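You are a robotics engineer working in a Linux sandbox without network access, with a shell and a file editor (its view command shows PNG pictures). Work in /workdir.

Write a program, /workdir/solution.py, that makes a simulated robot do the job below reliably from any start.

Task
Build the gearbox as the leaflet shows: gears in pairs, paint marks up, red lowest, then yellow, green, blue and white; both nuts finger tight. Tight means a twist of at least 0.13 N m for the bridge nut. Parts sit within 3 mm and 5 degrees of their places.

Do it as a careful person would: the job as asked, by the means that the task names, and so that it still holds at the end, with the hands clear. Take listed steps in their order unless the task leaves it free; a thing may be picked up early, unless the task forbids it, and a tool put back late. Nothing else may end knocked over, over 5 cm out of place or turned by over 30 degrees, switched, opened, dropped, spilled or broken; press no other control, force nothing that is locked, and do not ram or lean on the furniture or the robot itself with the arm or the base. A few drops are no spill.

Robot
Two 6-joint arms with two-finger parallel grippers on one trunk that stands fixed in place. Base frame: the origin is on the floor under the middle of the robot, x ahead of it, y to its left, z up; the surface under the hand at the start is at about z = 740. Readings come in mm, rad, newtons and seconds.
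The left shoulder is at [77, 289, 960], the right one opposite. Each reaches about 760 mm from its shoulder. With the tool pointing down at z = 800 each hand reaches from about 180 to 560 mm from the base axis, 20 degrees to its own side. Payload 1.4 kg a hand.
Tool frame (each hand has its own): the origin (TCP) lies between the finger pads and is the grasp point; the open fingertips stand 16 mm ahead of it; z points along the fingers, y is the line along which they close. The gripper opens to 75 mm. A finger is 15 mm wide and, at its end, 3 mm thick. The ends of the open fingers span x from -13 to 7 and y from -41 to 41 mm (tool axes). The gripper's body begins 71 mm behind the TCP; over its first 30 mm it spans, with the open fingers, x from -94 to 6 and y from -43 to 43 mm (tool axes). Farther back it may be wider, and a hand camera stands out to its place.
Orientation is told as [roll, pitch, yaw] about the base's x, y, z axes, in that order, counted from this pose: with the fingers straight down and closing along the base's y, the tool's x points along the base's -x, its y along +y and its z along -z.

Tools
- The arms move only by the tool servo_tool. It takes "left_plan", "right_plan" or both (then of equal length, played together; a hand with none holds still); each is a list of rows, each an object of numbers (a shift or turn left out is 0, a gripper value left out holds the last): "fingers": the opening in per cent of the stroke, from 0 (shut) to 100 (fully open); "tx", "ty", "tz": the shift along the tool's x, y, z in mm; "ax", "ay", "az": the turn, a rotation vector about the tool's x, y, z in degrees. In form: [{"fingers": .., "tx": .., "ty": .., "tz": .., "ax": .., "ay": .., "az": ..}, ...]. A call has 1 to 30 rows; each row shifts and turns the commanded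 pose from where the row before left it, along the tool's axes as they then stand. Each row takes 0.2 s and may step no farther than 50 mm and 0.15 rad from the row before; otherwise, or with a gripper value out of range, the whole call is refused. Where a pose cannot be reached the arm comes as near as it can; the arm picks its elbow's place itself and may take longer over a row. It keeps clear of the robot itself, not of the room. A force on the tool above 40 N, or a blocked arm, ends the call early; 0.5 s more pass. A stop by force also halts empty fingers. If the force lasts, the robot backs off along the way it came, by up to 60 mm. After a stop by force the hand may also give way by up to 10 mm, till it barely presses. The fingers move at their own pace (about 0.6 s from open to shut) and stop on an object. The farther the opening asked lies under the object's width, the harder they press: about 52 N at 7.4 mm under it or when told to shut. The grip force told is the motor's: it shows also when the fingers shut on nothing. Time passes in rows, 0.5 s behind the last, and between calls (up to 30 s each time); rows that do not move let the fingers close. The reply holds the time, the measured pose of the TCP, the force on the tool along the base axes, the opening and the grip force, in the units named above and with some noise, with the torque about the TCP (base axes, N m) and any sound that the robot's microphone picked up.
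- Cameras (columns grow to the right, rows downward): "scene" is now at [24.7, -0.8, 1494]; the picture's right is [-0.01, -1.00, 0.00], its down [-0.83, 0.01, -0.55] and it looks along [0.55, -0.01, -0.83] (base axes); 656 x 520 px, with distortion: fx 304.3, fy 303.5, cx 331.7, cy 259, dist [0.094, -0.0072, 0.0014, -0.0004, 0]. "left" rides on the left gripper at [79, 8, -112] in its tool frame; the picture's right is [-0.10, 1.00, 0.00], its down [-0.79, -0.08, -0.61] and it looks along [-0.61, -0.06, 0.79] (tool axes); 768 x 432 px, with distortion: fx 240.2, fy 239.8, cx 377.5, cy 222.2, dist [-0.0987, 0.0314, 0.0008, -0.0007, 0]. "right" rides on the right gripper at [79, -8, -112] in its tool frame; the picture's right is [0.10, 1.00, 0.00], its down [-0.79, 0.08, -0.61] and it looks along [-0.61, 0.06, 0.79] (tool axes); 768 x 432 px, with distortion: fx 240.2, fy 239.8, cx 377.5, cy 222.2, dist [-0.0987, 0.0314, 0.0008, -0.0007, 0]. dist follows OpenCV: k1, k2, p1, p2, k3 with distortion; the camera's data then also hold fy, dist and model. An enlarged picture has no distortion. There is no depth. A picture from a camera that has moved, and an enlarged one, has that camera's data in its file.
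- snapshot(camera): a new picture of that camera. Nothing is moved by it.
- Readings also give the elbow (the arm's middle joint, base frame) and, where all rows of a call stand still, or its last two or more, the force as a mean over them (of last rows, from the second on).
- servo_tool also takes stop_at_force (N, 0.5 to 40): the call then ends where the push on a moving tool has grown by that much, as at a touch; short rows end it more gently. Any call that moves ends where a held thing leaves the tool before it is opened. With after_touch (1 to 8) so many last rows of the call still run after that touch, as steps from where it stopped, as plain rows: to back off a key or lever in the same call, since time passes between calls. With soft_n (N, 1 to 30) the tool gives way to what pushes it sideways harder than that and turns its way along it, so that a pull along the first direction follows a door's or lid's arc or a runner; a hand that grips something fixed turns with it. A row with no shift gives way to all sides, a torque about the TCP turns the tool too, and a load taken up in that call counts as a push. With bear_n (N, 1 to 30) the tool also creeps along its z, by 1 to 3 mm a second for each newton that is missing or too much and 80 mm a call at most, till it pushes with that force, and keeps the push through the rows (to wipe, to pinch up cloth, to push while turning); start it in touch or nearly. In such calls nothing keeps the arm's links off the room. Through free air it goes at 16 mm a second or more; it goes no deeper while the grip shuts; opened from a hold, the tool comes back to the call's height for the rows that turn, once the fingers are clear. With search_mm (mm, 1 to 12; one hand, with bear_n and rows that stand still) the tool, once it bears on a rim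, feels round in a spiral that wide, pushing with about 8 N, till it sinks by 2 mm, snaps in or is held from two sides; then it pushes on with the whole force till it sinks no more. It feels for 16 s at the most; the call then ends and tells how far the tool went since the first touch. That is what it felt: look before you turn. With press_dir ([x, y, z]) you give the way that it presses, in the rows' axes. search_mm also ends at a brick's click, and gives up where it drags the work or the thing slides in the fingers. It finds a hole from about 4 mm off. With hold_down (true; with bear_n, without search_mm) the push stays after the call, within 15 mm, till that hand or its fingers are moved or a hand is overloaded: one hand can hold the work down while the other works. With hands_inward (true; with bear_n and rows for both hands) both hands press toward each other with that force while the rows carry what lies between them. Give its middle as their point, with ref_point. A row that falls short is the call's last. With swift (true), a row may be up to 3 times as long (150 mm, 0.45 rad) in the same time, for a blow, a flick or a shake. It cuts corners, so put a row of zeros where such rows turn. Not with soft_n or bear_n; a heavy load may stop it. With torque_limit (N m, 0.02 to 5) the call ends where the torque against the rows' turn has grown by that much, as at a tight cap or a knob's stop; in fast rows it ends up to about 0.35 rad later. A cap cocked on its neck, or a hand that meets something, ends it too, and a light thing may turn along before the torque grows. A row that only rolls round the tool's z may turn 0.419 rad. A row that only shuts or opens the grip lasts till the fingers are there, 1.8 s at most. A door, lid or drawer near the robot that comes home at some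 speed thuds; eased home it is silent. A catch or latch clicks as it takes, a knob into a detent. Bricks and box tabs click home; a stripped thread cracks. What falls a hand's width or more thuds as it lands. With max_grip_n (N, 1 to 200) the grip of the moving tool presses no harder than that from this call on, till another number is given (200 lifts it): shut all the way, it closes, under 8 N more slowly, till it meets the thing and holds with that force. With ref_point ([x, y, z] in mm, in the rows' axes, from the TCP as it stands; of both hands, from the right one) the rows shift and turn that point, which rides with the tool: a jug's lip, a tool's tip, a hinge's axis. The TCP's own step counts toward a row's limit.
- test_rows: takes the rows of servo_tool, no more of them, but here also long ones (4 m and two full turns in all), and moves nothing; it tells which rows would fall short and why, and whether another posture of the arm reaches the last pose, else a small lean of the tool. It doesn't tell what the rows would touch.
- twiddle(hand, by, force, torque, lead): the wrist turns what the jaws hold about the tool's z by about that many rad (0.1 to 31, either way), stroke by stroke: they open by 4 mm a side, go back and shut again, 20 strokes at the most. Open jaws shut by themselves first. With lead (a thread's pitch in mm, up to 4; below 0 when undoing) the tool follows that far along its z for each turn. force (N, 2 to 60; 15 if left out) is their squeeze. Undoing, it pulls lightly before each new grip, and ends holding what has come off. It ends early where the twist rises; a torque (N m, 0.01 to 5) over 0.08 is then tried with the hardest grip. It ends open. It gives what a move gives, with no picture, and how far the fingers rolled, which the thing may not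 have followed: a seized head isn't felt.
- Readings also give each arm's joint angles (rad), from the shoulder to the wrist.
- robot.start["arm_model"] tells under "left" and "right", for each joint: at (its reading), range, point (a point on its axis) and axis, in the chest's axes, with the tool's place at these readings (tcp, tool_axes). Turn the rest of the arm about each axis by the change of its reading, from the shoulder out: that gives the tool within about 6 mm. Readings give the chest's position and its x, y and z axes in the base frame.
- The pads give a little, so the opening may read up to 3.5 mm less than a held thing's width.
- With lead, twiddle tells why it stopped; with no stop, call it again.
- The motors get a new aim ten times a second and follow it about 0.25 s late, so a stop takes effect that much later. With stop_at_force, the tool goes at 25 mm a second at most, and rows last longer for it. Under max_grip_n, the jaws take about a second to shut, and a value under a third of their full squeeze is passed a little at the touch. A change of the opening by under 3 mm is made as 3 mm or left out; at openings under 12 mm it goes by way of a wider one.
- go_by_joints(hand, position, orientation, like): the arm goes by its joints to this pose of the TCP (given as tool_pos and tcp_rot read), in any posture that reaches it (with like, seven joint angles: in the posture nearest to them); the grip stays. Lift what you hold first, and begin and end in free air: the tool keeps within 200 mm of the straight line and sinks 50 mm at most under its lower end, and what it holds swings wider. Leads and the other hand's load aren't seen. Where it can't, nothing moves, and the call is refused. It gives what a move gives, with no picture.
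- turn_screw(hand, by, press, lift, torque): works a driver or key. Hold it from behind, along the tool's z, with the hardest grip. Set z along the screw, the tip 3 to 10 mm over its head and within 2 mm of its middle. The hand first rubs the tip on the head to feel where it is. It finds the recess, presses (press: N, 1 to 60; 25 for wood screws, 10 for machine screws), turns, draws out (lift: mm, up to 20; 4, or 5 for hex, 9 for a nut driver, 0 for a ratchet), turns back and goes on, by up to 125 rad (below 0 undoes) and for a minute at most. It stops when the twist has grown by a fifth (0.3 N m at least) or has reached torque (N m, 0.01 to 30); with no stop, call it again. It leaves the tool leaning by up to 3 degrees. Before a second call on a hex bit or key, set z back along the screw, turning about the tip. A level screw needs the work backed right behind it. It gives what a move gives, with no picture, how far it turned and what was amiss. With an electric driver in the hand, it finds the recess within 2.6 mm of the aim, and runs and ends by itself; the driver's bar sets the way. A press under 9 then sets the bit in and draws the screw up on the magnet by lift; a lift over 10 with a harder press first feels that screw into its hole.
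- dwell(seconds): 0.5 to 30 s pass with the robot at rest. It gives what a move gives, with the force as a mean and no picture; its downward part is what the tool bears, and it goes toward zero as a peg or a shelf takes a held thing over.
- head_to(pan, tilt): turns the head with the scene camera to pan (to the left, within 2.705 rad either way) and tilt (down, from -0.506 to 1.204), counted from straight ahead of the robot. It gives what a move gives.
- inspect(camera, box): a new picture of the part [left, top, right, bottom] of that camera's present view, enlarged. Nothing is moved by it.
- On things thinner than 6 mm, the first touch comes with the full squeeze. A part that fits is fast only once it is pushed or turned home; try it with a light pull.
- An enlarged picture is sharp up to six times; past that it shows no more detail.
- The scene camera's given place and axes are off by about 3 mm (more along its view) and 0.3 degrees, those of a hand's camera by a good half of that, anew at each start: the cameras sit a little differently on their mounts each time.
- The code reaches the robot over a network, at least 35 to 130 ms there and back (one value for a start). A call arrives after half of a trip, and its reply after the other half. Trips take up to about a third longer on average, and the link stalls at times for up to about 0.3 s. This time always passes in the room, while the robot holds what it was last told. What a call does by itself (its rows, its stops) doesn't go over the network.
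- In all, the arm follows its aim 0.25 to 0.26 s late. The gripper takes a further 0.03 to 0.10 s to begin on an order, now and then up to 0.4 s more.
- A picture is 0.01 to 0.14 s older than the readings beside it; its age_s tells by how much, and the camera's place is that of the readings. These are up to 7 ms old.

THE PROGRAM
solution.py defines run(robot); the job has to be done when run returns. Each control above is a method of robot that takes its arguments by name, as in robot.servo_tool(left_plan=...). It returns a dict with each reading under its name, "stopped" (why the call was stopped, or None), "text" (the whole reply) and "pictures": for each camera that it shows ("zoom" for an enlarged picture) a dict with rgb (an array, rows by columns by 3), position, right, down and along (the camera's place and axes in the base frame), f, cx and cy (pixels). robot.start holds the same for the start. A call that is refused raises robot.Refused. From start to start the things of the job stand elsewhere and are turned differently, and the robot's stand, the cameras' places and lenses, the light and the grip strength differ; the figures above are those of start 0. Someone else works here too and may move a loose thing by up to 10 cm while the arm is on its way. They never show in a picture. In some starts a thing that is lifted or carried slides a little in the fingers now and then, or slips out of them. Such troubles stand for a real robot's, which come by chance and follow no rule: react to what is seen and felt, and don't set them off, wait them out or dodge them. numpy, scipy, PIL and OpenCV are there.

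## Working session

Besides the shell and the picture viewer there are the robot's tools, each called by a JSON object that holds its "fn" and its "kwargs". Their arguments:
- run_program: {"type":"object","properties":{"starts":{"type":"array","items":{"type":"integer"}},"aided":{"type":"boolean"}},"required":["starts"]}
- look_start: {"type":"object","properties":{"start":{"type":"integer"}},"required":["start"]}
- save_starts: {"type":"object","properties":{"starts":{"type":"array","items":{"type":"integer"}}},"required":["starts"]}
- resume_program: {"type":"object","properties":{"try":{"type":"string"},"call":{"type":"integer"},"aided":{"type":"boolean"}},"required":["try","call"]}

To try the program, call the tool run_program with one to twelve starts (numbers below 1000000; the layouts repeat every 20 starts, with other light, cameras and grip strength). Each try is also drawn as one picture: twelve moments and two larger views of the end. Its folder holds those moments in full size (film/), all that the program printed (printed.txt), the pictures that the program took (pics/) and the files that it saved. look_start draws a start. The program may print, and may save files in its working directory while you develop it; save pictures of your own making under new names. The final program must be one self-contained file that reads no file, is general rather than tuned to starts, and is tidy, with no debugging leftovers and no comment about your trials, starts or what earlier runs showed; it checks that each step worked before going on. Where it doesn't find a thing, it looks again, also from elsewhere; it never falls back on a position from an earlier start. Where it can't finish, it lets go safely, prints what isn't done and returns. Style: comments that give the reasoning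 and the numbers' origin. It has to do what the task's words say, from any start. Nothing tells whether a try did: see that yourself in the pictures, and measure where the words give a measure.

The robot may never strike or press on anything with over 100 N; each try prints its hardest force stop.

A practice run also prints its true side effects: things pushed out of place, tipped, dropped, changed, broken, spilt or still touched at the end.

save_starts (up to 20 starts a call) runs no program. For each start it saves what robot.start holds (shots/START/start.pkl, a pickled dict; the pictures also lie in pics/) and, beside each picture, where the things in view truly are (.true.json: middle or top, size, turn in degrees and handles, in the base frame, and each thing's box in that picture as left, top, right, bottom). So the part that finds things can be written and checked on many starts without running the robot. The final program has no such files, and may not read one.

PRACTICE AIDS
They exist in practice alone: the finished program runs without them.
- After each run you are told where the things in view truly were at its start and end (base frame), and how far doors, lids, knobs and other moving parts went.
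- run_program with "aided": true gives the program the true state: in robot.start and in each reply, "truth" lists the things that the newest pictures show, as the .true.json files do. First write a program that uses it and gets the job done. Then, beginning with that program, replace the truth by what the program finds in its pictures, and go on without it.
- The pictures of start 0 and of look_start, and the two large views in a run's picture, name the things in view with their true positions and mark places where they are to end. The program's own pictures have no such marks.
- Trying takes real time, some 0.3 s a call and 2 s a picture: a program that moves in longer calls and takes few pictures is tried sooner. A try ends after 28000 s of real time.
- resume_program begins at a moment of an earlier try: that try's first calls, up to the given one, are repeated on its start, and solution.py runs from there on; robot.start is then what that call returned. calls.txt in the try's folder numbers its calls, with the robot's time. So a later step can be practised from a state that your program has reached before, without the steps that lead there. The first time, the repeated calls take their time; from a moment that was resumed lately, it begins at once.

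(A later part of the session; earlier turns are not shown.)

```bash
cd /workdir && cat src/45_parts* src/50_survey* src/55_room* src/60_bench*
```

```text
# ------------------------------------------------------------------------------------------------
# The kit's parts.  Their sizes were measured in the hand cameras' pictures.
# ------------------------------------------------------------------------------------------------
MAT = 752.0                  # the mat's top; the frame is levelled so that it lies there
THIN, THICK = 8.5, 11.0      # the shafts' radii
SHAFT_LENGTH = 155.0
BEARING_TOP, SHAFT_TOP, SHOULDER, STUD_TOP = MAT + 30, MAT + 160, MAT + 147, MAT + 174
# The base and the bridge have their origin on the thick shaft's axis and y toward the thin one's.
SHAFT_AT, STUD_AT = {THIN: 62.0, THICK: 0.0}, {THIN: 125.0, THICK: -75.0}
BRIDGE_MIDDLE, BRIDGE_SIZE = vec(0, 25, 0), vec(44, 232, 12)
NUT_FLATS, NUT_HEIGHT, PITCH = 17.0, 13.0, 1.5


def prism(corners, height):
    """The top and upright edges of a prism over these corners, given counter-clockwise."""
    corners = np.array(corners, float)
    following = np.roll(corners, -1, 0)
    sides = unit(np.cross(following - corners, UP))
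    return ([(a, b, UP, side) for a, b, side in zip(corners, following, sides)]
            + [(a, a - height * UP, m, n) for a, m, n in zip(corners, sides, np.roll(sides, 1, 0))])


def gear_shape(bore, pitch_radius):
    return Shape([(bore + 1.5, 0, 1), (bore + 6.0, 0, -1)],
                 [(bore + 0.5, bore + 6.5, -7, 0), (bore + 0.5, pitch_radius + 2, -19, -7)], silhouettes=False)


def ring_shape(bore, radius, height):
    return Shape([(bore + 1.0, 0, 1), (radius - 0.4, 0, -1), (radius, 0.4 - height, 0)],
                 [(bore + 0.6, radius, -height, 0)])


def shaft_top_shape(radius, length):
    return Shape([(radius - 2, 0, -1), (radius, -2, 0)], [(-1, radius, -length, -2)])


def shaft_foot_shape(radius, length):
    return Shape([(radius, 2, 0)], [(-1, radius, 2, length)])


def bearing_shape(bore):
    return Shape([(bore + 4.05, 0, 1), (bore + 8.95, 0, -1)])


STUD_SHAPE = Shape([(4, 0, -1), (5, -1.8, 0), (8.7, -27, 0)], [(-1, 5, -27, -1.5), (-1, 9, -50, -27.5)])
NUT_SHAPE = Shape([(5.25, 0, 1), (11, -12.7, 0)], [(5, 8.4, -11, 0), (5, 11, -13, -11)],
                  prism(NUT_FLATS / np.sqrt(3) * heading(np.arange(6) * np.pi / 3), 10.5),
                  silhouettes=False, period=np.pi / 3)
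BRIDGE_SHAPE = Shape([(radius, 0, 0, y) for bore, y in SHAFT_AT.items() for radius in (bore + 0.7, bore + 5.6)]
                     + [(5.8, 0, 0, y) for y in STUD_AT.values()],
                     lines=prism(BRIDGE_MIDDLE + BRIDGE_SIZE / 2 * [[1, 1, 0], [-1, 1, 0], [-1, -1, 0], [1, -1, 0]], 12),
                     period=2 * np.pi)

# Top faces as the cameras show them: a colour, and the range of its brightest channel.
TINTS = {"red": ((200, 70, 68), 60, 255), "yellow": ((205, 180, 55), 70, 255),
         "green": ((55, 150, 85), 50, 255), "blue": ((65, 108, 200), 60, 255),
         "white": ((210, 210, 210), 125, 255), "black": ((40, 40, 44), 0, 95),
         "brass": ((170, 135, 55), 40, 255), "steel": ((150, 150, 155), 40, 255)}


class Part:
    """A part of the kit.  `height` is that of its top face when it stands on the mat; the fingers
    take it by `width`, down to `depth` under that face; its tint shows on a circle of radius
    `mark`; `blocks` are cylinders (y, radius, low z, high z) that hold it."""

    def __init__(self, name, shape, height, width, depth, tint, mark, blocks, bore=0.0, mass=0.0, teeth=0):
        self.name, self.shape, self.height, self.width, self.depth = name, shape, height, width, depth
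        self.tint, self.mark = tint, mark * heading(np.arange(12) * np.pi / 6)
        self.blocks, self.bore, self.mass, self.teeth = np.array(blocks, float), bore, mass, teeth
        self.pose = None


def steel(radius, bore, height):
    """The mass (kg) of a steel ring."""
    return 7.85e-6 * np.pi * (radius ** 2 - bore ** 2) * height


def shaft(name, radius):
    return Part(name, shaft_top_shape(radius, 120), SHAFT_LENGTH, 2 * radius, 30, "steel", 3,
                [(0, radius, -SHAFT_LENGTH, 0)], radius, steel(radius, 0, SHAFT_LENGTH))


def ring(name, bore, radius, height, tint):
    return Part(name, ring_shape(bore, radius, height), height, 2 * radius, height - 1, tint, bore + 3,
                [(0, radius, -height, 0)], bore, steel(radius, bore, height))


def gear(colour, bore, teeth):
    """The gears are of module 2, so the number of teeth is also the pitch radius.  They are taken
    by the hub, which stands 7 mm high."""
    return Part(f"{colour} {'bright' if bore == THIN else 'dark'} gear", gear_shape(bore, teeth), 19,
                2 * bore + 13, 7, colour, bore + 3.7, [(0, teeth + 2, -19, -7), (0, bore + 6.5, -7, 0)],
                bore, steel(teeth - 1, bore, 12), teeth)


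class Kit:
    """All the parts; `rings` go onto the shafts in this order, as the leaflet shows."""

    def __init__(self):
        self.shafts = [shaft("thin shaft", THIN), shaft("thick shaft", THICK)]
        self.gears = [gear(colour, bore, teeth)
                      for colour, small in (("red", 18), ("yellow", 22), ("green", 26), ("blue", 30), ("white", 34))
                      for bore, teeth in ((THIN, small), (THICK, 62 - small))]
        self.rings = [ring("small collar", THIN, 16.5, 8, "brass"), ring("large collar", THICK, 19, 8, "brass"),
                      *self.gears,
                      ring("small sleeve", THIN, 14, 12, "black"), ring("large sleeve", THICK, 16.5, 12, "black")]
        self.bridge = Part("bridge", BRIDGE_SHAPE, 12, 44, 11, "brass", THICK + 3.2,
                           [(y, 24, -12, 0) for y in np.linspace(-72, 122, 11)], mass=0.3)
        self.nuts = [Part(name, NUT_SHAPE, NUT_HEIGHT, NUT_FLATS, 10, "brass", 7, [(0, 11, -13, 0)], mass=0.02)
                     for name in ("first nut", "second nut")]
        self.bearings = [Part(name, bearing_shape(bore), BEARING_TOP - MAT, 0, 0, "black", bore + 6.5,
                              [(0, bore + 18.5, -30, 0)], bore)
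                         for name, bore in (("small bearing", THIN), ("large bearing", THICK))]
        self.parts = [*self.shafts, *self.rings, self.bridge, *self.nuts, *self.bearings]


# ------------------------------------------------------------------------------------------------
# Finding the parts on the mat with the scene camera.
# ------------------------------------------------------------------------------------------------
def tint_likeness(colours, tint):
    """0 to 1: by hue and saturation, which the light changes little, and a wide range of shade."""
    colour, darkest, brightest = TINTS[tint]
    chroma = lambda c: (c + 10) / np.sum(c + 10, -1, keepdims=True)
    shade = colours.max(-1)
    astray = np.maximum(darkest - shade, 0) + np.maximum(shade - brightest, 0)
    unlike = np.sum((chroma(colours) - chroma(vec(*colour))) ** 2, -1)
    return np.exp(-0.5 * (unlike / 0.11 ** 2 + (astray / 20) ** 2))


def toothed(view, pose, teeth):
    """0 to 1: how much of the flicker along a gear's pitch circle has the rhythm of its teeth."""
    angles = np.arange(360) * np.pi / 180
    grey = view.colours(pose.point(teeth * heading(angles) - 7 * UP)).mean(1)
    power = np.abs(np.fft.rfft(grey)) ** 2
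    return power[teeth - 1:teeth + 2].sum() / (power[12:60].sum() + 1e4)


def likeness(part, view, pose):
    """0 to 1: how surely the thing that was fitted at this pose is that part."""
    value = pose.support * np.median(tint_likeness(view.colours(pose.point(part.mark)), part.tint))
    return value * min(1, 0.1 + 2 * toothed(view, pose, part.teeth)) if part.teeth else value


def search(part, tiles):
    """The poses at which pictures show a part on the mat, the likeliest first.  A tile is a picture
    and an area (x0, x1, y0, y1).  The tint picks the places at which the edges are tried."""
    step, rough, found = 1.5, [], []
    for view, area in tiles:
        x, y = np.mgrid[area[0]:area[1]:step, area[2]:area[3]:step]
        places = np.dstack([x, y, np.full_like(x, MAT + part.height)])
        middle, pixels = places.mean((0, 1)), view.project(places[:, :, None] + part.mark[::3])
        likely = (tint_likeness(view.sample(pixels), part.tint).mean(-1) > 0.4) & view.inside(pixels).all(-1)
        score = np.full(x.shape, -1.0)
        score[likely] = edge_scores(part.shape.round_part(), view, middle, np.eye(3),
                                    places[likely] - middle, step * view.scale(middle))
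        rough += [(score.flat[i], view, places.reshape(-1, 3)[i]) for i in peaks(score, 5)]
    for _, view, p in sorted(rough, key=lambda r: -r[0])[:10]:
        turns = [turn(spin * UP) for spin in np.arange(0, part.shape.period or 0.01, 0.05)]
        R = max(turns, key=lambda R: edge_scores(part.shape, view, p, R, np.zeros(3), step * view.scale(p)))
        pose = fit(part.shape, view, Pose(p, R, (1.5, 1.5, 0.3), 0.005, 0.1))
        found.append((likeness(part, view, pose), pose))
    return [pose for value, pose in sorted(found, key=lambda f: -f[0]) if value > 0.3]


def scene_tiles(robot, pan=0.0, tilt=1.0):
    """Enlarged pictures of all of the table that the hands reach, with the area of each."""
    robot.head_to(pan=pan, tilt=tilt)
    lens, tiles = View(robot.snapshot(camera="scene")["pictures"]["scene"]), []
    for xs, ys in product(((280, 470), (470, 660)), ((-450, -150), (-150, 150), (150, 450))):
        corners = list(product(xs + vec(-25, 25), ys + vec(-25, 25), (MAT, MAT + SHAFT_LENGTH + 10)))
        reply = robot.inspect(camera="scene", box=box_round(lens, corners))
        tiles.append((View(reply["pictures"]["zoom"]), xs + ys))
    return tiles


def observe(arm, shape, prior, turns=((0, 0, 0),)):
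    """Takes an enlarged picture of where a thing should be, and fits its shape there."""
    spread = 2.5 * np.sqrt(np.diag(prior.cov)[:3])
    view = arm.look(prior.point(shape.corners(4)) + np.array(list(product(*zip(-spread, spread)))) @ prior.R.T)
    return fit(shape, view, prior, turns), view


def level_frame(arms, shots, gears):
    """Turns and shifts the arms' common frame, which the bundle adjustment leaves up to some degrees
    off, so that the gears lie where the survey has them: on a level mat."""
    def move(shift, R):
        for arm in arms:
            arm.links = arm.links.moved(shift, R)
            arm.moved_to(arm.posture.q)
            arm.goal = shift + R @ arm.goal[0], R @ arm.goal[1]

    # The TCP's readings are right to some millimetres, which is good enough to find the gears by.
    move(*rigid_fit([arm.tool_pose(posture)[0] for arm, posture, _ in shots],
                    [arm.chain.pose(posture.q)[0] for arm, posture, _ in shots]))
    seen = {}
    for arm in arms:
        for x, y, yaw, lean in ((490, 230, -0.9, 0.3), (440, 150, 0.5, 0.2)):
            arm.go(vec(x, arm.side * y, 975), tool_axes(arm.side * yaw, lean))
            for gear in gears:
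                prior = seen.get(gear, Pose(gear.pose.p, shift=(7, 7, 4))).loosened(0.5, 0.01)
                if arm.side * prior.p[1] > 0 and arm.sees(prior.p):
                    pose, view = observe(arm, gear.shape, prior)
                    note(gear.name, '%.2f' % likeness(gear, view, pose), pose.p - gear.pose.p, np.degrees(turn_of(pose.R)))  # DEV
                    if likeness(gear, view, pose) > 0.3:
                        seen[gear] = pose
        arm.park()
    if len(seen) < 5:
        raise Trouble("the hand cameras show too few gears to level the frame by")
    shift, R = rigid_fit([pose.p for pose in seen.values()], [gear.pose.p for gear in seen])
    move(shift, R)
    for gear, pose in seen.items():
        gear.pose = Pose(shift + R @ pose.p)
    note(np.degrees(turn_of(R)), np.array([g.pose.p[2] for g in seen]))  # DEV


# ------------------------------------------------------------------------------------------------
# Keeping clear.  What stands on the mat is a list of upright cylinders (x, y, radius, top), and
# what moves is a cloud of spheres (x, y, z, radius).
# ------------------------------------------------------------------------------------------------
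EMPTY = np.zeros((0, 4))


def spheres_along(a, b, radius, pitch=7.0):
    a, b = np.asarray(a, float), np.asarray(b, float)
    return np.linspace(np.r_[a, radius], np.r_[b, radius], int(norm(b - a) / pitch) + 2)


@lru_cache(maxsize=64)
def hand_spheres(gap, side):
    """The hand in the tool's axes, measured in the other hand's pictures: the fingers, which widen
    and thicken toward the body, the body's face, its motor, and the camera on its bar."""
    cloud = []
    for back, sign in product(np.linspace(0, 78, 13), (-1, 1)):
        far, thick = np.interp(back, (0, 42, 58, 66), (-5, -43, -70, -100)), 3 + back / 3
        for y in (gap / 2, gap / 2 + thick):
            cloud.append(spheres_along((7, sign * y, 16 - back), (far, sign * y, 16 - back), 0))
    cloud += [spheres_along((5, y, -67), (-92, y, -67), 5) for y in np.linspace(-38, 38, 11)]
    cloud += [spheres_along((-44, 0, -95), (-44, 0, -190), 32, 15),
              spheres_along((0, 8 * side, -123), (88, 8 * side, -123), 8),
              spheres_along((86, 8 * side, -120), (90, 8 * side, -124), 19)]
    return np.vstack(cloud)


def placed(spheres, p, R):
    return np.c_[p + spheres[:, :3] @ R.T, spheres[:, 3]]


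def points_of(part):
    """Points on a part's sides and underside, in its own frame, as spheres of no size."""
    cloud = []
    for y, radius, low, high in part.blocks:
        circles = [(radius, z) for z in np.arange(low, high, 15)]
        for r, z in circles + [(r, low) for r in np.arange(0.1, radius - 4, 9)]:
            cloud.append(vec(0, y, z) + r * heading(np.arange(0, 2 * np.pi, 8 / r)))
    return np.pad(np.vstack(cloud), ((0, 0), (0, 1)))


def cylinders_of(blocks, pose):
    """Cylinders that hold these blocks; a block that lies or leans is covered by a row of them."""
    if abs(pose.axis[2]) > 0.99:
        return [(*pose.point((0, y, high))[:2], radius, max(pose.point([(0, y, low), (0, y, high)])[:, 2]))
                for y, radius, low, high in blocks]
    return [(x, y, r, z + r) for at, radius, low, high in blocks
            for x, y, z, r in spheres_along(*pose.point([(0, at, low), (0, at, high)]), radius)]


def distance(spheres, cylinders):
    """The least distance between a cloud and the cylinders; below 0 where they overlap."""
    aside = np.linalg.norm(spheres[:, None, :2] - cylinders[:, :2], axis=2) - cylinders[:, 2]
    above = spheres[:, 2:3] - cylinders[:, 3]
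    apart = np.hypot(np.maximum(aside, 0), np.maximum(above, 0)) + np.minimum(np.maximum(aside, above), 0)
    return float(np.min(apart - spheres[:, 3:]))


def clearance(arm, poses, gap, cylinders, cargo=EMPTY, bend=0.7):
    """How near hand, forearm and cargo come to the cylinders in these poses; -inf out of reach."""
    least, links, hand = np.inf, None, np.vstack([hand_spheres(round(gap), arm.side), cargo])
    for p, R in poses:
        links = arm.links_for(p, R, links, bend)
        if links is None:
            return -np.inf
        elbow, wrist = arm.links.frames(links)[2][2:4]
        motors = spheres_along(p + R @ vec(-44, 0, -166), wrist, 50, 25)
        cloud = np.vstack([placed(hand, p, R), motors, spheres_along(elbow, wrist, 45, 30)])
        least = min(least, distance(cloud, cylinders))
    return least


def route(arm, p, R, gap, cylinders, cargo):
    """Poses that lead to p, R with room to spare: straight if that will do, else over what is in
    the way, or round it on the robot's side, where the arm reaches highest."""
    (p0, R0), best = arm.goal, (-np.inf, None)
    room_at = lambda poses: clearance(arm, poses, gap, cylinders, cargo, bend=0.55)
    ends = min(room_at([(p0, R0)]), room_at([(p, R)]))      # no way can have more room than these
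    for rise, inward, share in sorted([(-1, 0, 0), *product((0, 15, 30, 50, 80, 120, 170), (0, 60, 130), (0.5, 0, 1))],
                                      key=lambda option: sum(option[:2])):
        z, midway = max(p0[2], p[2]) + rise, turn(share * turn_of(R @ R0.T)) @ R0
        corners = [(at_height(p0, z), R0), (at_height((p0 + p) / 2 - vec(inward, 0, 0), z), midway),
                   (at_height(p, z), R), (p, R)]
        corners = [(p0, R0)] + (corners if rise >= 0 else corners[3:])
        legs = [(a, b) for a, b in zip(corners, corners[1:]) if norm(a[0] - b[0]) + norm(a[1] - b[1]) > 1e-3]
        room = room_at([pose for a, b in legs for pose in arm.poses_to(*b, 10, a)])
        if room > best[0] + 0.5:
            best = room, [pose for a, b in legs for pose in arm.poses_to(*b, 30, a)] or [(p, R)]
        if room > min(18, ends - 2):
            break
    if best[0] <= min(0, ends - 2):
        raise Trouble(f"the {arm.name} hand finds no free way")
    return best[1]


# ------------------------------------------------------------------------------------------------
# The bench: the robot with what it knows of the things before it.
# ------------------------------------------------------------------------------------------------
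# The base without its bearings, as blocks: the plate, and each post with its foot.
BASE_BLOCKS = [(y, radius, -30, -24) for y, radius in ((0, 58), (62, 45), (-40, 42), (95, 35))] + [
    (y, radius, -30, top) for y in STUD_AT.values()
    for radius, top in ((27, -24), (16, -8), (9, SHOULDER - BEARING_TOP), (5, STUD_TOP - BEARING_TOP))]


class Bench:
    def __init__(self, robot):
        self.robot, self.kit = robot, Kit()
        self.arms = [Arm(robot, name) for name in ("left", "right")]
        self.cups = []

    def prepare(self):
        """Finds all the parts, and calibrates the arms."""
        for arm in self.arms:
            arm.jump(*arm.parking)
        self.survey(self.kit.parts)
        self.cups = [(*shaft.pose.p[:2], 17, MAT + 21) for shaft in self.kit.shafts]
        shots = []
        for arm in self.arms:
            shots += tour(arm, lambda p: True)
            arm.park()
        adjust_bundle(shots, *match_corners([view for _, _, view in shots]))
        level_frame(self.arms, shots, self.kit.gears)

    def survey(self, parts):
        """Finds these parts on the mat.  The arms must be parked."""
        missing = list(parts)
        for pan, tilt in ((0.0, 1.0), (0.35, 0.85), (-0.35, 1.15)):
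            tiles = scene_tiles(self.robot, pan, tilt)
            for part in list(missing):
                taken = self.cups + [other.pose.p for other in self.kit.parts
                                     if other.shape is part.shape and other not in missing]
                for pose in search(part, tiles):
                    if part in self.kit.shafts or all(norm(pose.p[:2] - spot[:2]) > 18 for spot in taken):
                        part.pose = Pose(pose.p, pose.R).loosened((4, 4, 1), 0.01, 0.03)
                        missing.remove(part)
                        break
            if not missing:
                return
        raise Trouble("not found: " + ", ".join(part.name for part in missing))

    def base(self):
        small, large = (bearing.pose.p for bearing in self.kit.bearings)
        x, y, _ = small - large
        return Pose(large, turn(np.arctan2(-x, y) * UP))

    def cylinders(self, *without):
        found = self.cups + cylinders_of(BASE_BLOCKS, self.base())
        for part in self.kit.parts:
            if part not in without:
                found = found + cylinders_of(part.blocks, part.pose)
        return np.array(found)

    def travel(self, arm, p, R, opening=None, learn=0.6):
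        """Takes the hand, and what it holds, to a pose by a free way."""
        carried, cargo = [], EMPTY
        if arm.held:
            carried, cargo = [arm.held.part], placed(points_of(arm.held.part), arm.held.pose.p, arm.held.pose.R)
        poses = route(arm, p, R, max(arm.gap, opening or 0), self.cylinders(*carried), cargo)
        arm.follow(poses, opening, learn)

    def park(self, arm):
        self.travel(arm, *arm.parking, learn=0.0)
```

```bash
cd /workdir && cat src/65_handling* src/70_steps*; cat showlog.py off.py
```

```text
# ------------------------------------------------------------------------------------------------
# Taking hold of a part and bringing it somewhere.
# ------------------------------------------------------------------------------------------------
FINGER_CORNER = vec(7, 0, 16)       # the fingertips' lowest point when the tool leans forward
LEANS = (0.15, 0.25, 0.35, 0.45, 0.55, 0.65, 0.8)
HOVER = 35.0                        # from this high over its grip the camera sees a part well
ROOMY = 12.0                        # clearance beyond which nothing is gained


class Held:
    """A part in the fingers, and its pose in the tool's axes."""

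    def __init__(self, part, pose):
        self.part, self.pose = part, pose

    def tool_for(self, point, axis, R):
        """The tool pose, as near as may be to the axes R, that puts the part at a point and axis."""
        R = swing(R @ self.pose.axis, axis) @ R
        return point - R @ self.pose.p, R


def grip_pose(part, R, point=None):
    """Where the tool goes to take an upright part: the fingertips' corner as deep as the part
    allows, and 4 mm before its axis, so that the pads meet it over their whole height."""
    point = part.pose.p if point is None else point
    return point - (part.depth - 0.3) * UP - R @ FINGER_CORNER + 4 * unit(R[:, 0] * [1, 1, 0]), R


def best_yaw(arm, yaws, poses_at, gap, cylinders, sight=None):
    """The first of these yaws at which the poses leave ample room, else the roomiest.  From the
    first pose, no post may stand between the camera and the point in `sight`."""
    best = (-np.inf, None)
    for yaw in yaws:
        poses = poses_at(yaw)
        room = min(clearance(arm, poses, gap, cylinders), ROOMY)
        if sight is not None:
            eye = poses[0][0] + poses[0][1] @ arm.mount[0]
            tall = cylinders[(cylinders[:, 3] > SHOULDER) & (np.linalg.norm(cylinders[:, :2] - sight[:2], axis=1) > 20)]
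            room -= 8 * (distance(spheres_along(eye, sight, 15), tall) < 0)
        best = max(best, (room, yaw), key=lambda b: b[0])
        if room == ROOMY:
            break
    return best


def yaws_round(yaw):
    return yaw + np.array(sorted(np.arange(-5, 6) * 0.25, key=abs))


def column(pose, heights):
    return [(pose[0] + height * UP, pose[1]) for height in heights]


def plan(bench, part, target, heights):
    """An arm, and the tool's axes for taking a round part and for holding it at these heights over
    a target.  Both have the same lean, the least that reaches, so that the part stays upright."""
    options, others = [], bench.cylinders(part)
    for lean, arm in product(LEANS, bench.arms):
        ends = []
        for point, above, gap in ((target, heights, part.width + 10), (part.pose.p, (HOVER, 15, 0), part.width + 16)):
            ends.append(best_yaw(arm, yaws_round(arm.bearing_of(point)), lambda yaw: column(
                grip_pose(part, tool_axes(yaw, lean), point), above), gap, others, at_height(point, BEARING_TOP)))
            if ends[-1][0] < 0:
                break
        else:
            room = min(end[0] for end in ends)
            options.append((room - 10 * lean, arm, *(tool_axes(end[1], lean) for end in ends[::-1])))
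            if room > 6:
                break
    if not options:
        raise Trouble(f"no hand has room and reach for the {part.name}")
    best = max(options, key=lambda option: option[0])  # DEV
    note('plan', best[1].name, '%.1f' % best[0], 'lean %.2f' % np.arccos(-best[2][2, 2]), 'yaws', np.array([np.arctan2(-R[0, 1], R[1, 1]) for R in best[2:]]))  # DEV
    return max(options, key=lambda option: option[0])[1:]


def check_hold(arm):
    """Measures how the part lies in the fingers: it may have slid, or swung about the closing line."""
    held, arm.held = arm.held, None          # it does not hide itself
    tries = []
    for slide, swings in ((1.0, (0,)), (4.0, (0, -0.15, 0.15, -0.3, 0.3))):
        prior = Pose(held.pose.p, held.pose.R, (slide, 1.0, slide), 0.012, 0.012)
        prior.cov[4, 4] += (0.03 * slide) ** 2
        pose = observe(arm, held.part.shape, prior.moved(arm.p, arm.R), np.outer(swings, arm.R[:, 1]))[0]
        tries.append(pose)
        if pose.support > 0.45:
            break
    pose = max(tries, key=lambda pose: pose.support)
    if held.part.height == SHAFT_LENGTH:     # the far end is what counts
        foot = pose.loosened(0.2, 0.015).at(-SHAFT_LENGTH * UP)
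        pose = observe(arm, shaft_foot_shape(held.part.bore, 60), foot)[0].at(SHAFT_LENGTH * UP)
    arm.held = held
    if pose.support < 0.25:
        raise Trouble(f"the {held.part.name} does not lie in the fingers as it should")
    pose = pose.seen_from(arm.p, arm.R)
    note('held', held.part.name, pose.p - held.pose.p, np.degrees(turn_of(pose.R @ held.pose.R.T)), 'gap', arm.gap)  # DEV
    held.pose = pose


def pick(bench, arm, part, R, lift):
    """Looks at a part from close by, takes it and lifts it."""
    bench.travel(arm, *column(grip_pose(part, R), [HOVER])[0], opening=part.width + 16)
    pose, view = observe(arm, part.shape, part.pose.loosened((4, 4, 1), 0.01))
    if likeness(part, view, pose) < 0.25:
        raise Trouble(f"the {part.name} is not where it was")
    part.pose = pose
    p, R = grip_pose(part, R)
    arm.go(p + 10 * UP, step=8, learn=0.6)
    arm.go(p, step=4)
    if arm.p[2] > p[2] + 1:
        arm.go(p - 0.5 * UP, learn=0.6)
    st(arm, 'at')  # DEV
    arm.set_fingers(0)
    if not part.width - 4 < arm.gap < part.width + 1.5:
        raise Trouble(f"the fingers did not get hold of the {part.name}")
    arm.held, arm.posture.load = Held(part, pose.seen_from(arm.p, arm.R)), part.mass
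    arm.held.pose.p[1] = 0           # the pads centre it
    arm.go(p + lift * UP, step=8, learn=0.3)
    check_hold(arm)


def line_up(arm, point, axis, R, high, low):
    """Brings the held part onto an axis, some way over a point.  Each move lands about half a
    millimetre off at random, so it tries till one lands well, a little lower each time, which
    keeps the joints' friction as it will be on the way down."""
    for height in np.linspace(high, low, 7):
        arm.go(*arm.held.tool_for(point + height * axis, axis, R), step=8, learn=0.6)
        off = norm(np.cross(arm.p + arm.R @ arm.held.pose.p - point, axis))
        if off < 0.7:
            break
    note('line_up %.1f at %.0f' % (off, height))  # DEV


def lower(arm, point, axis, R, step):
    """Takes the held part down to a point; returns by how much it stayed above it."""
    arm.go(*arm.held.tool_for(point, axis, R), step=step)
    st(arm, 'lower')  # DEV
    return (arm.p + arm.R @ arm.held.pose.p - point) @ axis


def release(arm):
    part, arm.held, arm.posture.load = arm.held.part, None, 0.0
    arm.set_fingers(part.width + 10)
    arm.go(*arm.goal)


# ------------------------------------------------------------------------------------------------
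# The leaflet's steps.
# ------------------------------------------------------------------------------------------------
def sight(arm, part, prior):
    """Measures a part again where it should be."""
    pose, view = observe(arm, part.shape, prior)
    if pose.support < 0.25:
        raise Trouble(f"the {part.name} is not to be seen where it should be")
    part.pose = pose
    return pose


def nudges(R):
    """Offsets for repeated tries: a camera errs most along its line of sight."""
    return np.outer((0, 0, 2, -2, 3.5), unit(R[:, 0] * [1, 1, 0]))


def set_shaft(bench, shaft):
    """Stands a shaft in its bearing."""
    bearing = next(bearing for bearing in bench.kit.bearings if bearing.bore == shaft.bore)
    over = lambda height: bearing.pose.p + (SHAFT_LENGTH + height) * UP
    arm, R_pick, R = plan(bench, shaft, over(0), (35, 0, -26))
    pick(bench, arm, shaft, R_pick, lift=45)
    for nudge in nudges(R):
        bench.travel(arm, *arm.held.tool_for(over(38), UP, R))
        sight(arm, bearing, bearing.pose.loosened((4, 4, 0.3), 0.005))
        check_hold(arm)
        line_up(arm, over(0) + nudge, UP, R, 12, 5)
        if lower(arm, over(-13) + nudge, UP, R, 3) < 8:
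            break
        arm.go(*arm.held.tool_for(over(38), UP, R), step=8)
        check_hold(arm)
    else:
        raise Trouble(f"the {shaft.name} does not enter its bearing")
    lower(arm, over(-25), UP, R, 4)
    release(arm)
    shaft.pose = Pose(over(SHAFT_TOP - SHAFT_LENGTH - BEARING_TOP))
    arm.go(arm.goal[0] + 50 * UP, step=10)
    sight(arm, shaft, shaft.pose.loosened((2, 2, 1), 0.02))
    bench.park(arm)


def thread_ring(bench, ring):
    """Puts a collar, gear or sleeve onto its shaft."""
    kit = bench.kit
    shaft, bearing = (next(p for p in parts if p.bore == ring.bore) for parts in (kit.shafts, kit.bearings))
    stack = sum(r.height for r in kit.rings[:kit.rings.index(ring) + 1] if r.bore == ring.bore)
    seat = BEARING_TOP + stack - SHAFT_TOP
    # Heights of the ring's top over the shaft's: where the camera sees the shaft under the ring,
    # and where it is let go, since the gripper's body would come down on the shafts and posts.
    high, low = ring.height + 8 + 0.7 * ring.blocks[0, 1], max(seat + 1, -50)
    arm, R_pick, R = plan(bench, ring, shaft.pose.p, (high, 0, low))
    pick(bench, arm, ring, R_pick, lift=25)
    for nudge in nudges(R):
        bench.travel(arm, *arm.held.tool_for(shaft.pose.p + high * UP, UP, R))
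        top = sight(arm, shaft, shaft.pose.loosened((3, 3, 0.2), 0.02))
        check_hold(arm)
        line_up(arm, top.p + nudge, UP, R, ring.height + 11, ring.height + 4)
        if lower(arm, top.p + nudge + max(low, ring.height - 18) * UP, UP, R, 3) < 11:
            break
        arm.go(*arm.held.tool_for(top.p + high * UP, UP, R), step=8)
    else:
        raise Trouble(f"the {ring.name} does not go onto its shaft")
    lower(arm, top.p + low * UP, UP, R, 8)
    release(arm)
    ring.pose = Pose(top.p + seat * UP)
    arm.go(arm.goal[0] + (ring.height + 12 - low) * UP, step=15)
    on_shaft = Shape(ring.shape.rims, [*ring.shape.tubes, (-1, ring.bore + 1, 0, -seat)], silhouettes=False)
    ring.pose = observe(arm, on_shaft, ring.pose.loosened(1.5, 0.01))[0]
    note('seated', ring.pose.p - top.p - seat * UP)  # DEV
    bench.park(arm)
import sys,glob,cv2
from plot import grid
F=sorted(glob.glob(sys.argv[1]+'/obs/*.jpg'));print(len(F))
sel=[]
for a in sys.argv[2:]:
    if '-' in a: x,y=map(int,a.split('-'));sel+=range(x,y+1)
    else: sel.append(int(a))
grid([cv2.imread(F[i-1]) for i in sel if i<=len(F)],4)
exec(open('/workdir/lib.py').read()+open('/workdir/dev.py').read())
import glob,json,sys
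from plot import *
def bgr(v): return (v.rgb if hasattr(v,'rgb') else np.clip(v,0,255).astype(np.uint8))[...,::-1].copy()
def last(name): return sorted(glob.glob('/workdir/runs/*/'+name))[-1]
TRUE={t['name']:t for t in json.load(open('/workdir/shots/0/pics/000_scene.true.json'))['things']}
def draw(im,v,P,col=(255,0,255),closed=False,s=1):
    uv=(v.project(P)+0.5)*s-0.5
    cv2.polylines(im,[np.int32(np.round(uv.reshape(-1,2)*16))],closed,col,1,cv2.LINE_AA,4)
def circ(c,r,n=60): return np.array(c,float)+r*heading(np.linspace(0,2*np.pi,n))
```

```bash
cd /workdir && grep -n "==" runs/020_start4/log.txt | tail -12; awk '/== red dark/,0' runs/020_start4/log.txt | cut -c1-170 | head -150
```

```text
35:== thin shaft 35.805964304
50:== thick shaft 38.664800538
65:== small collar 40.98072176
79:== large collar 43.174024969
93:== red bright gear 44.938749881
107:== red dark gear 47.074047493
126:== yellow bright gear 49.040143421
130:== yellow bright gear 50.920965374
144:== yellow dark gear 53.570014155
== red dark gear 47.074047493
plan right 8.0 lean 0.35 yaws [0.25 1.55]
  obs 46 0.63 [ 374.72 -227.54  771.29] d [-0.63  0.44  0.3 ] [-0.11  0.18  0.  ] t 278
   at err [0.43 0.5  0.15] rot [ 0.02 -0.16 -0.09] F [2.2 0.1 1.9] gap 50.6
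  obs 47 0.62 [ 378.13 -227.52  795.94] d [-0.57 -0.38  0.46] [-0.23  0.2   0.01] t 284
held red dark gear [ 0.26 -0.2  -0.64] [ 0.02  0.64 -0.03] gap 34.2
  obs 48 0.59 [481.01 -51.09 912.37] d [-2.88  4.48  0.09] [ 1.53  1.1  -0.02] t 290
  obs 49 0.61 [487.86 -54.3  972.22] d [ 0.09 -0.09  0.45] [-0.23 -1.36 74.54] t 290
held red dark gear [ 0.11 -0.01 -0.15] [ 0.05 -0.07 -0.02] gap 34.2
line_up 0.4 at 25
   lower err [ 0.6   0.3  17.18] rot [ 0.99 -1.54 -0.42] F [1.9 1.2 2. ] gap 34.2
  obs 50 0.63 [479.75 -54.03 912.37] d [-1.26 -2.94 -0.01] [ 0.9   1.39 -0.01] t 300
  obs 51 0.62 [480.85 -51.31 976.48] d [-0.09 -0.11  0.09] [-0.26 -0.74 74.71] t 300
held red dark gear [ 0.06 -0.01 -0.12] [ 0.01  0.26 -0.  ] gap 34.2
line_up 2.3 at 23
   lower err [-0.54 -0.03  1.85] rot [-0.23  0.27 -0.03] F [ 7.1  3.6 -4.2] gap 34.2
   lower err [-1.13  0.15  5.26] rot [-0.04  0.11 -0.08] F [ 2.8  0.1 -2.2] gap 34.2
  obs 52 0.51 [476.91 -56.13 808.2 ] d [-2.83 -2.1  -1.17] [ 0.05  0.15 -0.  ] t 314
seated [-2.83 -2.1  -1.17]
== yellow bright gear 49.040143421
plan left 4.9 lean 0.45 yaws [-0.44 -0.11]
  obs 53 0.11 [367.68 143.55 771.86] d [-10.61  -3.37  -0.64] [0.02 0.07 0.  ] t 324
TROUBLE the yellow bright gear is not where it was
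== yellow bright gear 50.920965374
plan left 4.9 lean 0.45 yaws [-0.65 -0.11]
  obs 54 0.62 [350.81  78.1  770.7 ] d [ 1.92  0.38 -0.3 ] [-0.04  0.54  0.  ] t 335
   at err [ 0.76 -0.13  0.08] rot [ 0.07 -0.04  0.1 ] F [-0.6  0.8  2.1] gap 45.7
  obs 55 0.50 [349.75  79.14 794.52] d [0.09 0.05 0.38] [0.01 1.26 0.05] t 340
held yellow bright gear [ 0.06  0.16 -0.29] [ 0.27  0.19 -0.13] gap 29.0
  obs 56 0.63 [478.28   5.65 911.62] d [-0.21 -0.16 -0.03] [-0.29  1.17 -0.  ] t 344
  obs 57 0.62 [476.8    3.97 955.73] d [-0.03 -0.04  0.08] [ 0.08  0.3  30.41] t 344
held yellow bright gear [ 0.07  0.01 -0.1 ] [ 0.02  0.11 -0.02] gap 29.0
line_up 0.4 at 30
   lower err [ 0.31 -0.59  1.01] rot [-0.33 -0.35  0.08] F [ 6.8 -4.7  0.9] gap 29.0
   lower err [0.18 0.06 5.28] rot [-0.31 -0.51  0.19] F [ 0.1 -0.4  1.2] gap 29.0
  obs 58 0.54 [477.54   4.53 827.03] d [-0.74 -1.12 -0.59] [-0.07  0.15 -0.  ] t 354
seated [-0.74 -1.12 -0.59]
== yellow dark gear 53.570014155
plan right 5.8 lean 0.25 yaws [-0.14  0.06]
  obs 59 0.63 [ 509.95 -359.69  769.84] d [-1.62  3.15  2.14] [-0.14 -0.23 -0.  ] t 362
   at err [0.06 0.8  1.7 ] rot [0.1  0.08 0.01] F [ 0.4 -0.8  3.3] gap 51.1
  obs 60 0.69 [ 511.1  -359.54  789.87] d [-0.43 -0.07  1.29] [-0.47 -0.1   0.12] t 368
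held yellow dark gear [ 0.07 -0.11 -1.35] [ 0.42  0.44 -0.16] gap 34.2
  obs 61 0.73 [485.53 -56.08 912.4 ] d [ 5.79 -2.05  0.03] [-0.34  0.39  0.  ] t 373
  obs 62 0.57 [479.8  -52.28 970.63] d [0.72 0.78 1.84] [ 0.44 -0.5  11.76] t 373
held yellow dark gear [ 0.21 -0.03 -0.3 ] [0.14 0.11 0.01] gap 34.2
line_up 0.6 at 26
   lower err [ 1.27 -0.46 17.11] rot [ 0.71 -1.53  0.03] F [6.3 3.6 3.4] gap 34.2
  obs 63 0.70 [489.78 -53.6  912.4 ] d [4.25 2.48 0.  ] [-0.15 -0.33  0.  ] t 382
  obs 64 0.56 [486.6  -56.52 973.22] d [-0.19 -0.01  0.14] [ 0.16 -0.12 11.8 ] t 382
held yellow dark gear [ 0.08 -0.01 -0.19] [0.02 0.53 0.01] gap 34.2
line_up 0.6 at 28
   lower err [-0.85  0.17 16.81] rot [ 0.42 -1.16 -0.16] F [7.  4.3 4.7] gap 34.2
  obs 65 0.67 [486.47 -54.49 912.41] d [-3.31 -0.89  0.  ] [-0.32  0.72  0.  ] t 391
  obs 66 0.57 [488.66 -53.39 970.73] d [ 0.03 -0.    0.08] [-0.06  1.28 11.82] t 391
held yellow dark gear [-0.05 -0.   -0.07] [ 0.04  1.52 -0.01] gap 34.2
line_up 0.5 at 29
   lower err [-0.12  0.04 17.39] rot [ 0.87 -1.41 -0.04] F [6.2 4.5 3.9] gap 34.2
  obs 67 0.68 [485.19 -56.39 912.41] d [-1.28 -1.9   0.  ] [-0.52  1.08  0.  ] t 399
  obs 68 0.56 [485.38 -55.08 971.54] d [-0.05  0.02  0.04] [ 0.33 -0.38 11.76] t 399
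held yellow dark gear [ 0.01 -0.   -0.05] [ 0.03  0.34 -0.01] gap 34.2
line_up 0.7 at 29
   lower err [-0.33 -0.12 17.51] rot [ 1.07 -1.66 -0.06] F [5.1 4.2 3.4] gap 34.2
  obs 69 0.61 [489.46 -54.7  912.41] d [4.27 1.68 0.  ] [-0.27  0.37  0.  ] t 406
  obs 70 0.56 [485.15 -56.96 972.91] d [-0.01  0.    0.03] [ 0.28 -0.14 11.75] t 406
held yellow dark gear [ 0.01 -0.01 -0.03] [ 0.01  0.3  -0.  ] gap 34.2
line_up 0.5 at 30
   lower err [ 0.27  0.31 17.43] rot [ 0.84 -1.4   0.04] F [6.6 5.2 4.7] gap 34.2
TROUBLE the yellow dark gear does not go onto its shaft
at [487.63 -54.37 982.  ] from [ 509.95 -359.69  769.84] gap 34.2
```

View /workdir/start0/pics/000_scene.png

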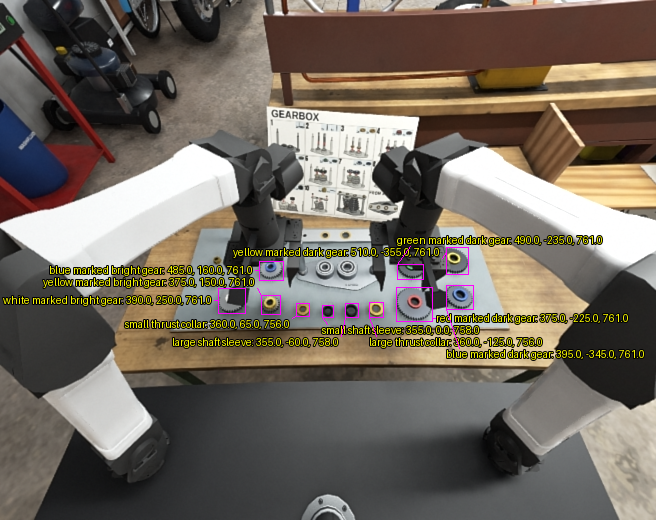

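```bash
cd /workdir && python showlog.py runs/020_start4 48-52 59-69 && head -64 runs/020_start4/log.txt | cut -c1-150; cat runs/020_start4/printed.txt | tail; ls runs/020_start4 runs/020_start4/film
```

```text
70
  obs 1 0.47 [496.02 243.61 774.36] d [-3.01  5.82  3.33] [-0.09 -0.06  0.  ] t 106
red bright gear 0.46 [-3.01  5.82  3.33] [-0.09 -0.06  0.  ]
  obs 2 0.57 [375.59 153.64 773.57] d [-1.05  6.36  2.56] [-0.06  0.03  0.  ] t 106
yellow bright gear 0.50 [-1.05  6.36  2.56] [-0.06  0.03  0.  ]
  obs 3 0.48 [587.27 151.27 772.4 ] d [-2.07  4.87  1.37] [-0.04 -0.06 -0.  ] t 106
green bright gear 0.42 [-2.07  4.87  1.37] [-0.04 -0.06 -0.  ]
  obs 4 0.43 [486.32 161.92 772.29] d [-2.16  4.78  1.28] [-0.05 -0.02  0.  ] t 106
blue bright gear 0.37 [-2.16  4.78  1.28] [-0.05 -0.02  0.  ]
  obs 5 0.54 [495.68 244.17 775.78] d [-0.33  0.56  1.42] [-0.2  0.1  0. ] t 111
red bright gear 0.40 [-3.34  6.38  4.76] [-0.2  0.1  0. ]
  obs 6 0.88 [376.1  154.64 775.13] d [0.51 1.   1.55] [ 0.02 -0.    0.  ] t 111
yellow bright gear 0.84 [-0.55  7.36  4.11] [ 0.02 -0.    0.  ]
  obs 7 0.38 [585.29 154.   776.94] d [-1.99  2.73  4.53] [ 0.03  0.12 -0.  ] t 111
green bright gear 0.36 [-4.06  7.6   5.91] [ 0.03  0.12 -0.  ]
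  obs 8 0.61 [485.52 164.37 776.15] d [-0.8   2.45  3.86] [0.16 0.15 0.  ] t 111
blue bright gear 0.61 [-2.97  7.22  5.15] [0.16 0.15 0.  ]
  obs 9 0.70 [391.42 255.29 772.73] d [-1.39  7.15  1.72] [-0.   -0.02 -0.  ] t 111
white bright gear 0.70 [-1.39  7.15  1.72] [-0.   -0.02 -0.  ]
  obs 10 0.74 [ 490.57 -228.1   774.58] d [ 0.52 12.9   3.58] [ 0.04 -0.01  0.  ] t 117
green dark gear 0.72 [ 0.52 12.9   3.58] [ 0.04 -0.01  0.  ]
  obs 11 0.80 [ 587.93 -203.09  774.75] d [-0.24 13.34  3.75] [ 0.02 -0.05  0.  ] t 117
white dark gear 0.80 [-0.24 13.34  3.75] [ 0.02 -0.05  0.  ]
  obs 12 0.58 [ 376.18 -220.27  772.66] d [1.83 9.87 1.68] [-0.06 -0.06  0.  ] t 122
red dark gear 0.42 [1.83 9.87 1.68] [-0.06 -0.06  0.  ]
  obs 13 0.46 [ 513.52 -354.04  771.66] d [4.08 7.75 0.64] [-0.06 -0.07 -0.  ] t 122
yellow dark gear 0.41 [4.08 7.75 0.64] [-0.06 -0.07 -0.  ]
  obs 14 0.54 [ 490.11 -229.28  777.13] d [-0.46 -1.18  2.54] [ 0.04  0.22 -0.  ] t 122
green dark gear 0.47 [ 0.06 11.72  6.12] [ 0.04  0.22 -0.  ]
  obs 15 0.30 [ 397.03 -344.34  769.58] d [ 3.44  6.44 -1.4 ] [-0.01  0.06  0.  ] t 122
blue dark gear 0.23 [ 3.44  6.44 -1.4 ] [-0.01  0.06  0.  ]
  obs 16 0.74 [ 586.34 -204.79  778.42] d [-1.59 -1.71  3.68] [-0.22  0.22  0.  ] t 122
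white dark gear 0.73 [-1.83 11.64  7.43] [-0.22  0.22  0.  ]
[-0.14  1.1  -0.46] [770.64 772.5  770.31 771.41 769.56 773.3  772.69 770.99 767.7 ]
checkpoint prepared
== thin shaft 35.805964304
plan left 7.5 lean 0.45 yaws [-0.14 -0.62]
  obs 17 0.61 [593.51 221.3  906.17] d [-2.   -0.62 -0.81] [-0.41  0.19  0.  ] t 131
   at err [-0.15 -0.44 -1.54] rot [0.01 0.01 0.09] F [ 6.2 -1.4  1.8] gap 33.5
  obs 18 0.58 [593.6  221.75 952.36] d [ 0.16  0.47 -0.34] [-0.25  0.77  0.13] t 136
  obs 19 0.80 [593.4  220.6  797.34] d [ 1.87 -0.46 -0.03] [-0.45  0.1   0.11] t 136
held thin shaft [-0.31  0.53  0.67] [ 0.1  -0.07 -0.09] gap 16.4
  obs 20 0.71 [476.32   4.39 781.46] d [-0.59  0.73 -0.53] [ 0.08  0.22 -0.  ] t 141
  obs 21 0.59 [476.24   3.45 974.96] d [ 0.08 -0.16 -0.06] [  0.18   0.53 -26.64] t 141
  obs 22 0.81 [476.16   3.21 819.93] d [ 1.19 -1.04 -0.03] [ -0.11   0.04 -26.65] t 141
held thin shaft [-0.13  0.02  0.2 ] [-0.01  0.04  0.01] gap 16.4
line_up 0.6 at 8
   lower err [-0.04  0.71  2.46] rot [-0.27 -0.13 -0.2 ] F [-0.6  0.7 -2.2] gap 16.4
   lower err [-0.53  0.67  5.21] rot [-0.18 -0.39 -0.07] F [ 4.2 -2.  -0.8] gap 16.4
  obs 23 0.70 [478.36   5.77 911.64] d [2.04 1.38 0.18] [-0.45  0.76  0.  ] t 152
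== thick shaft 38.664800538
plan right 8.5 lean 0.35 yaws [-0.    0.56]
  obs 24 0.63 [ 595.62 -298.69  907.63] d [4.24 3.99 0.64] [-0.24 -0.1  -0.  ] t 160
   at err [-0.11  0.22  2.06] rot [ 0.03  0.1  -0.08] F [ 1.5  0.2 -0.4] gap 38.0
  obs 25 0.58 [ 598.12 -298.97  951.64] d [-0.34  0.09 -0.83] [-0.14 -1.8   0.26] t 167
  obs 26 0.76 [ 596.46 -300.57  796.57] d [-6.52 -1.22 -0.14] [-0.61  0.52  0.34] t 167
held thick shaft [0.45 0.23 0.38] [ 0.2   1.59 -0.2 ] gap 21.4
  obs 27 0.58 [476.02 -57.89 781.67] d [-0.45  0.9  -0.34] [-0.06  0.09  0.  ] t 172
  obs 28 0.53 [477.24 -60.85 974.86] d [-0.41 -0.37 -0.11] [ 0.3  -0.87 31.88] t 172
  obs 29 0.64 [479.38 -59.13 819.88] d [0.13 0.3  0.  ] [ 0.36 -0.96 31.87] t 172
held thick shaft [ 0.62 -0.19 -0.37] [-0.08 -0.25  0.06] gap 21.4
line_up 0.3 at 12
   lower err [0.35 0.36 1.84] rot [ 0.06 -0.2   0.13] F [ 1.7  1.6 -2.7] gap 21.4
   lower err [0.1  0.17 3.96] rot [ 0.08 -0.2   0.09] F [ 4.5  3.1 -1.4] gap 21.4
  obs 30 0.63 [478.35 -56.5  912.19] d [2.33 1.38 0.52] [-0.35  0.62  0.  ] t 181
yellow bright gear the yellow bright gear is not where it was
yellow dark gear the yellow dark gear does not go onto its shaft
[-22.32 305.32 212.17] 34.2
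runs/020_start4:
calls.txt
film
film.png
log.txt
obs
pics
prepared.pkl
printed.txt
solution.py

runs/020_start4/film:
00_0s.png
01_31s.png
02_56s.png
03_74s.png
04_114s.png
05_141s.png
06_174s.png
07_207s.png
08_259s.png
09_306s.png
10_367s.png
11_413s.png
```

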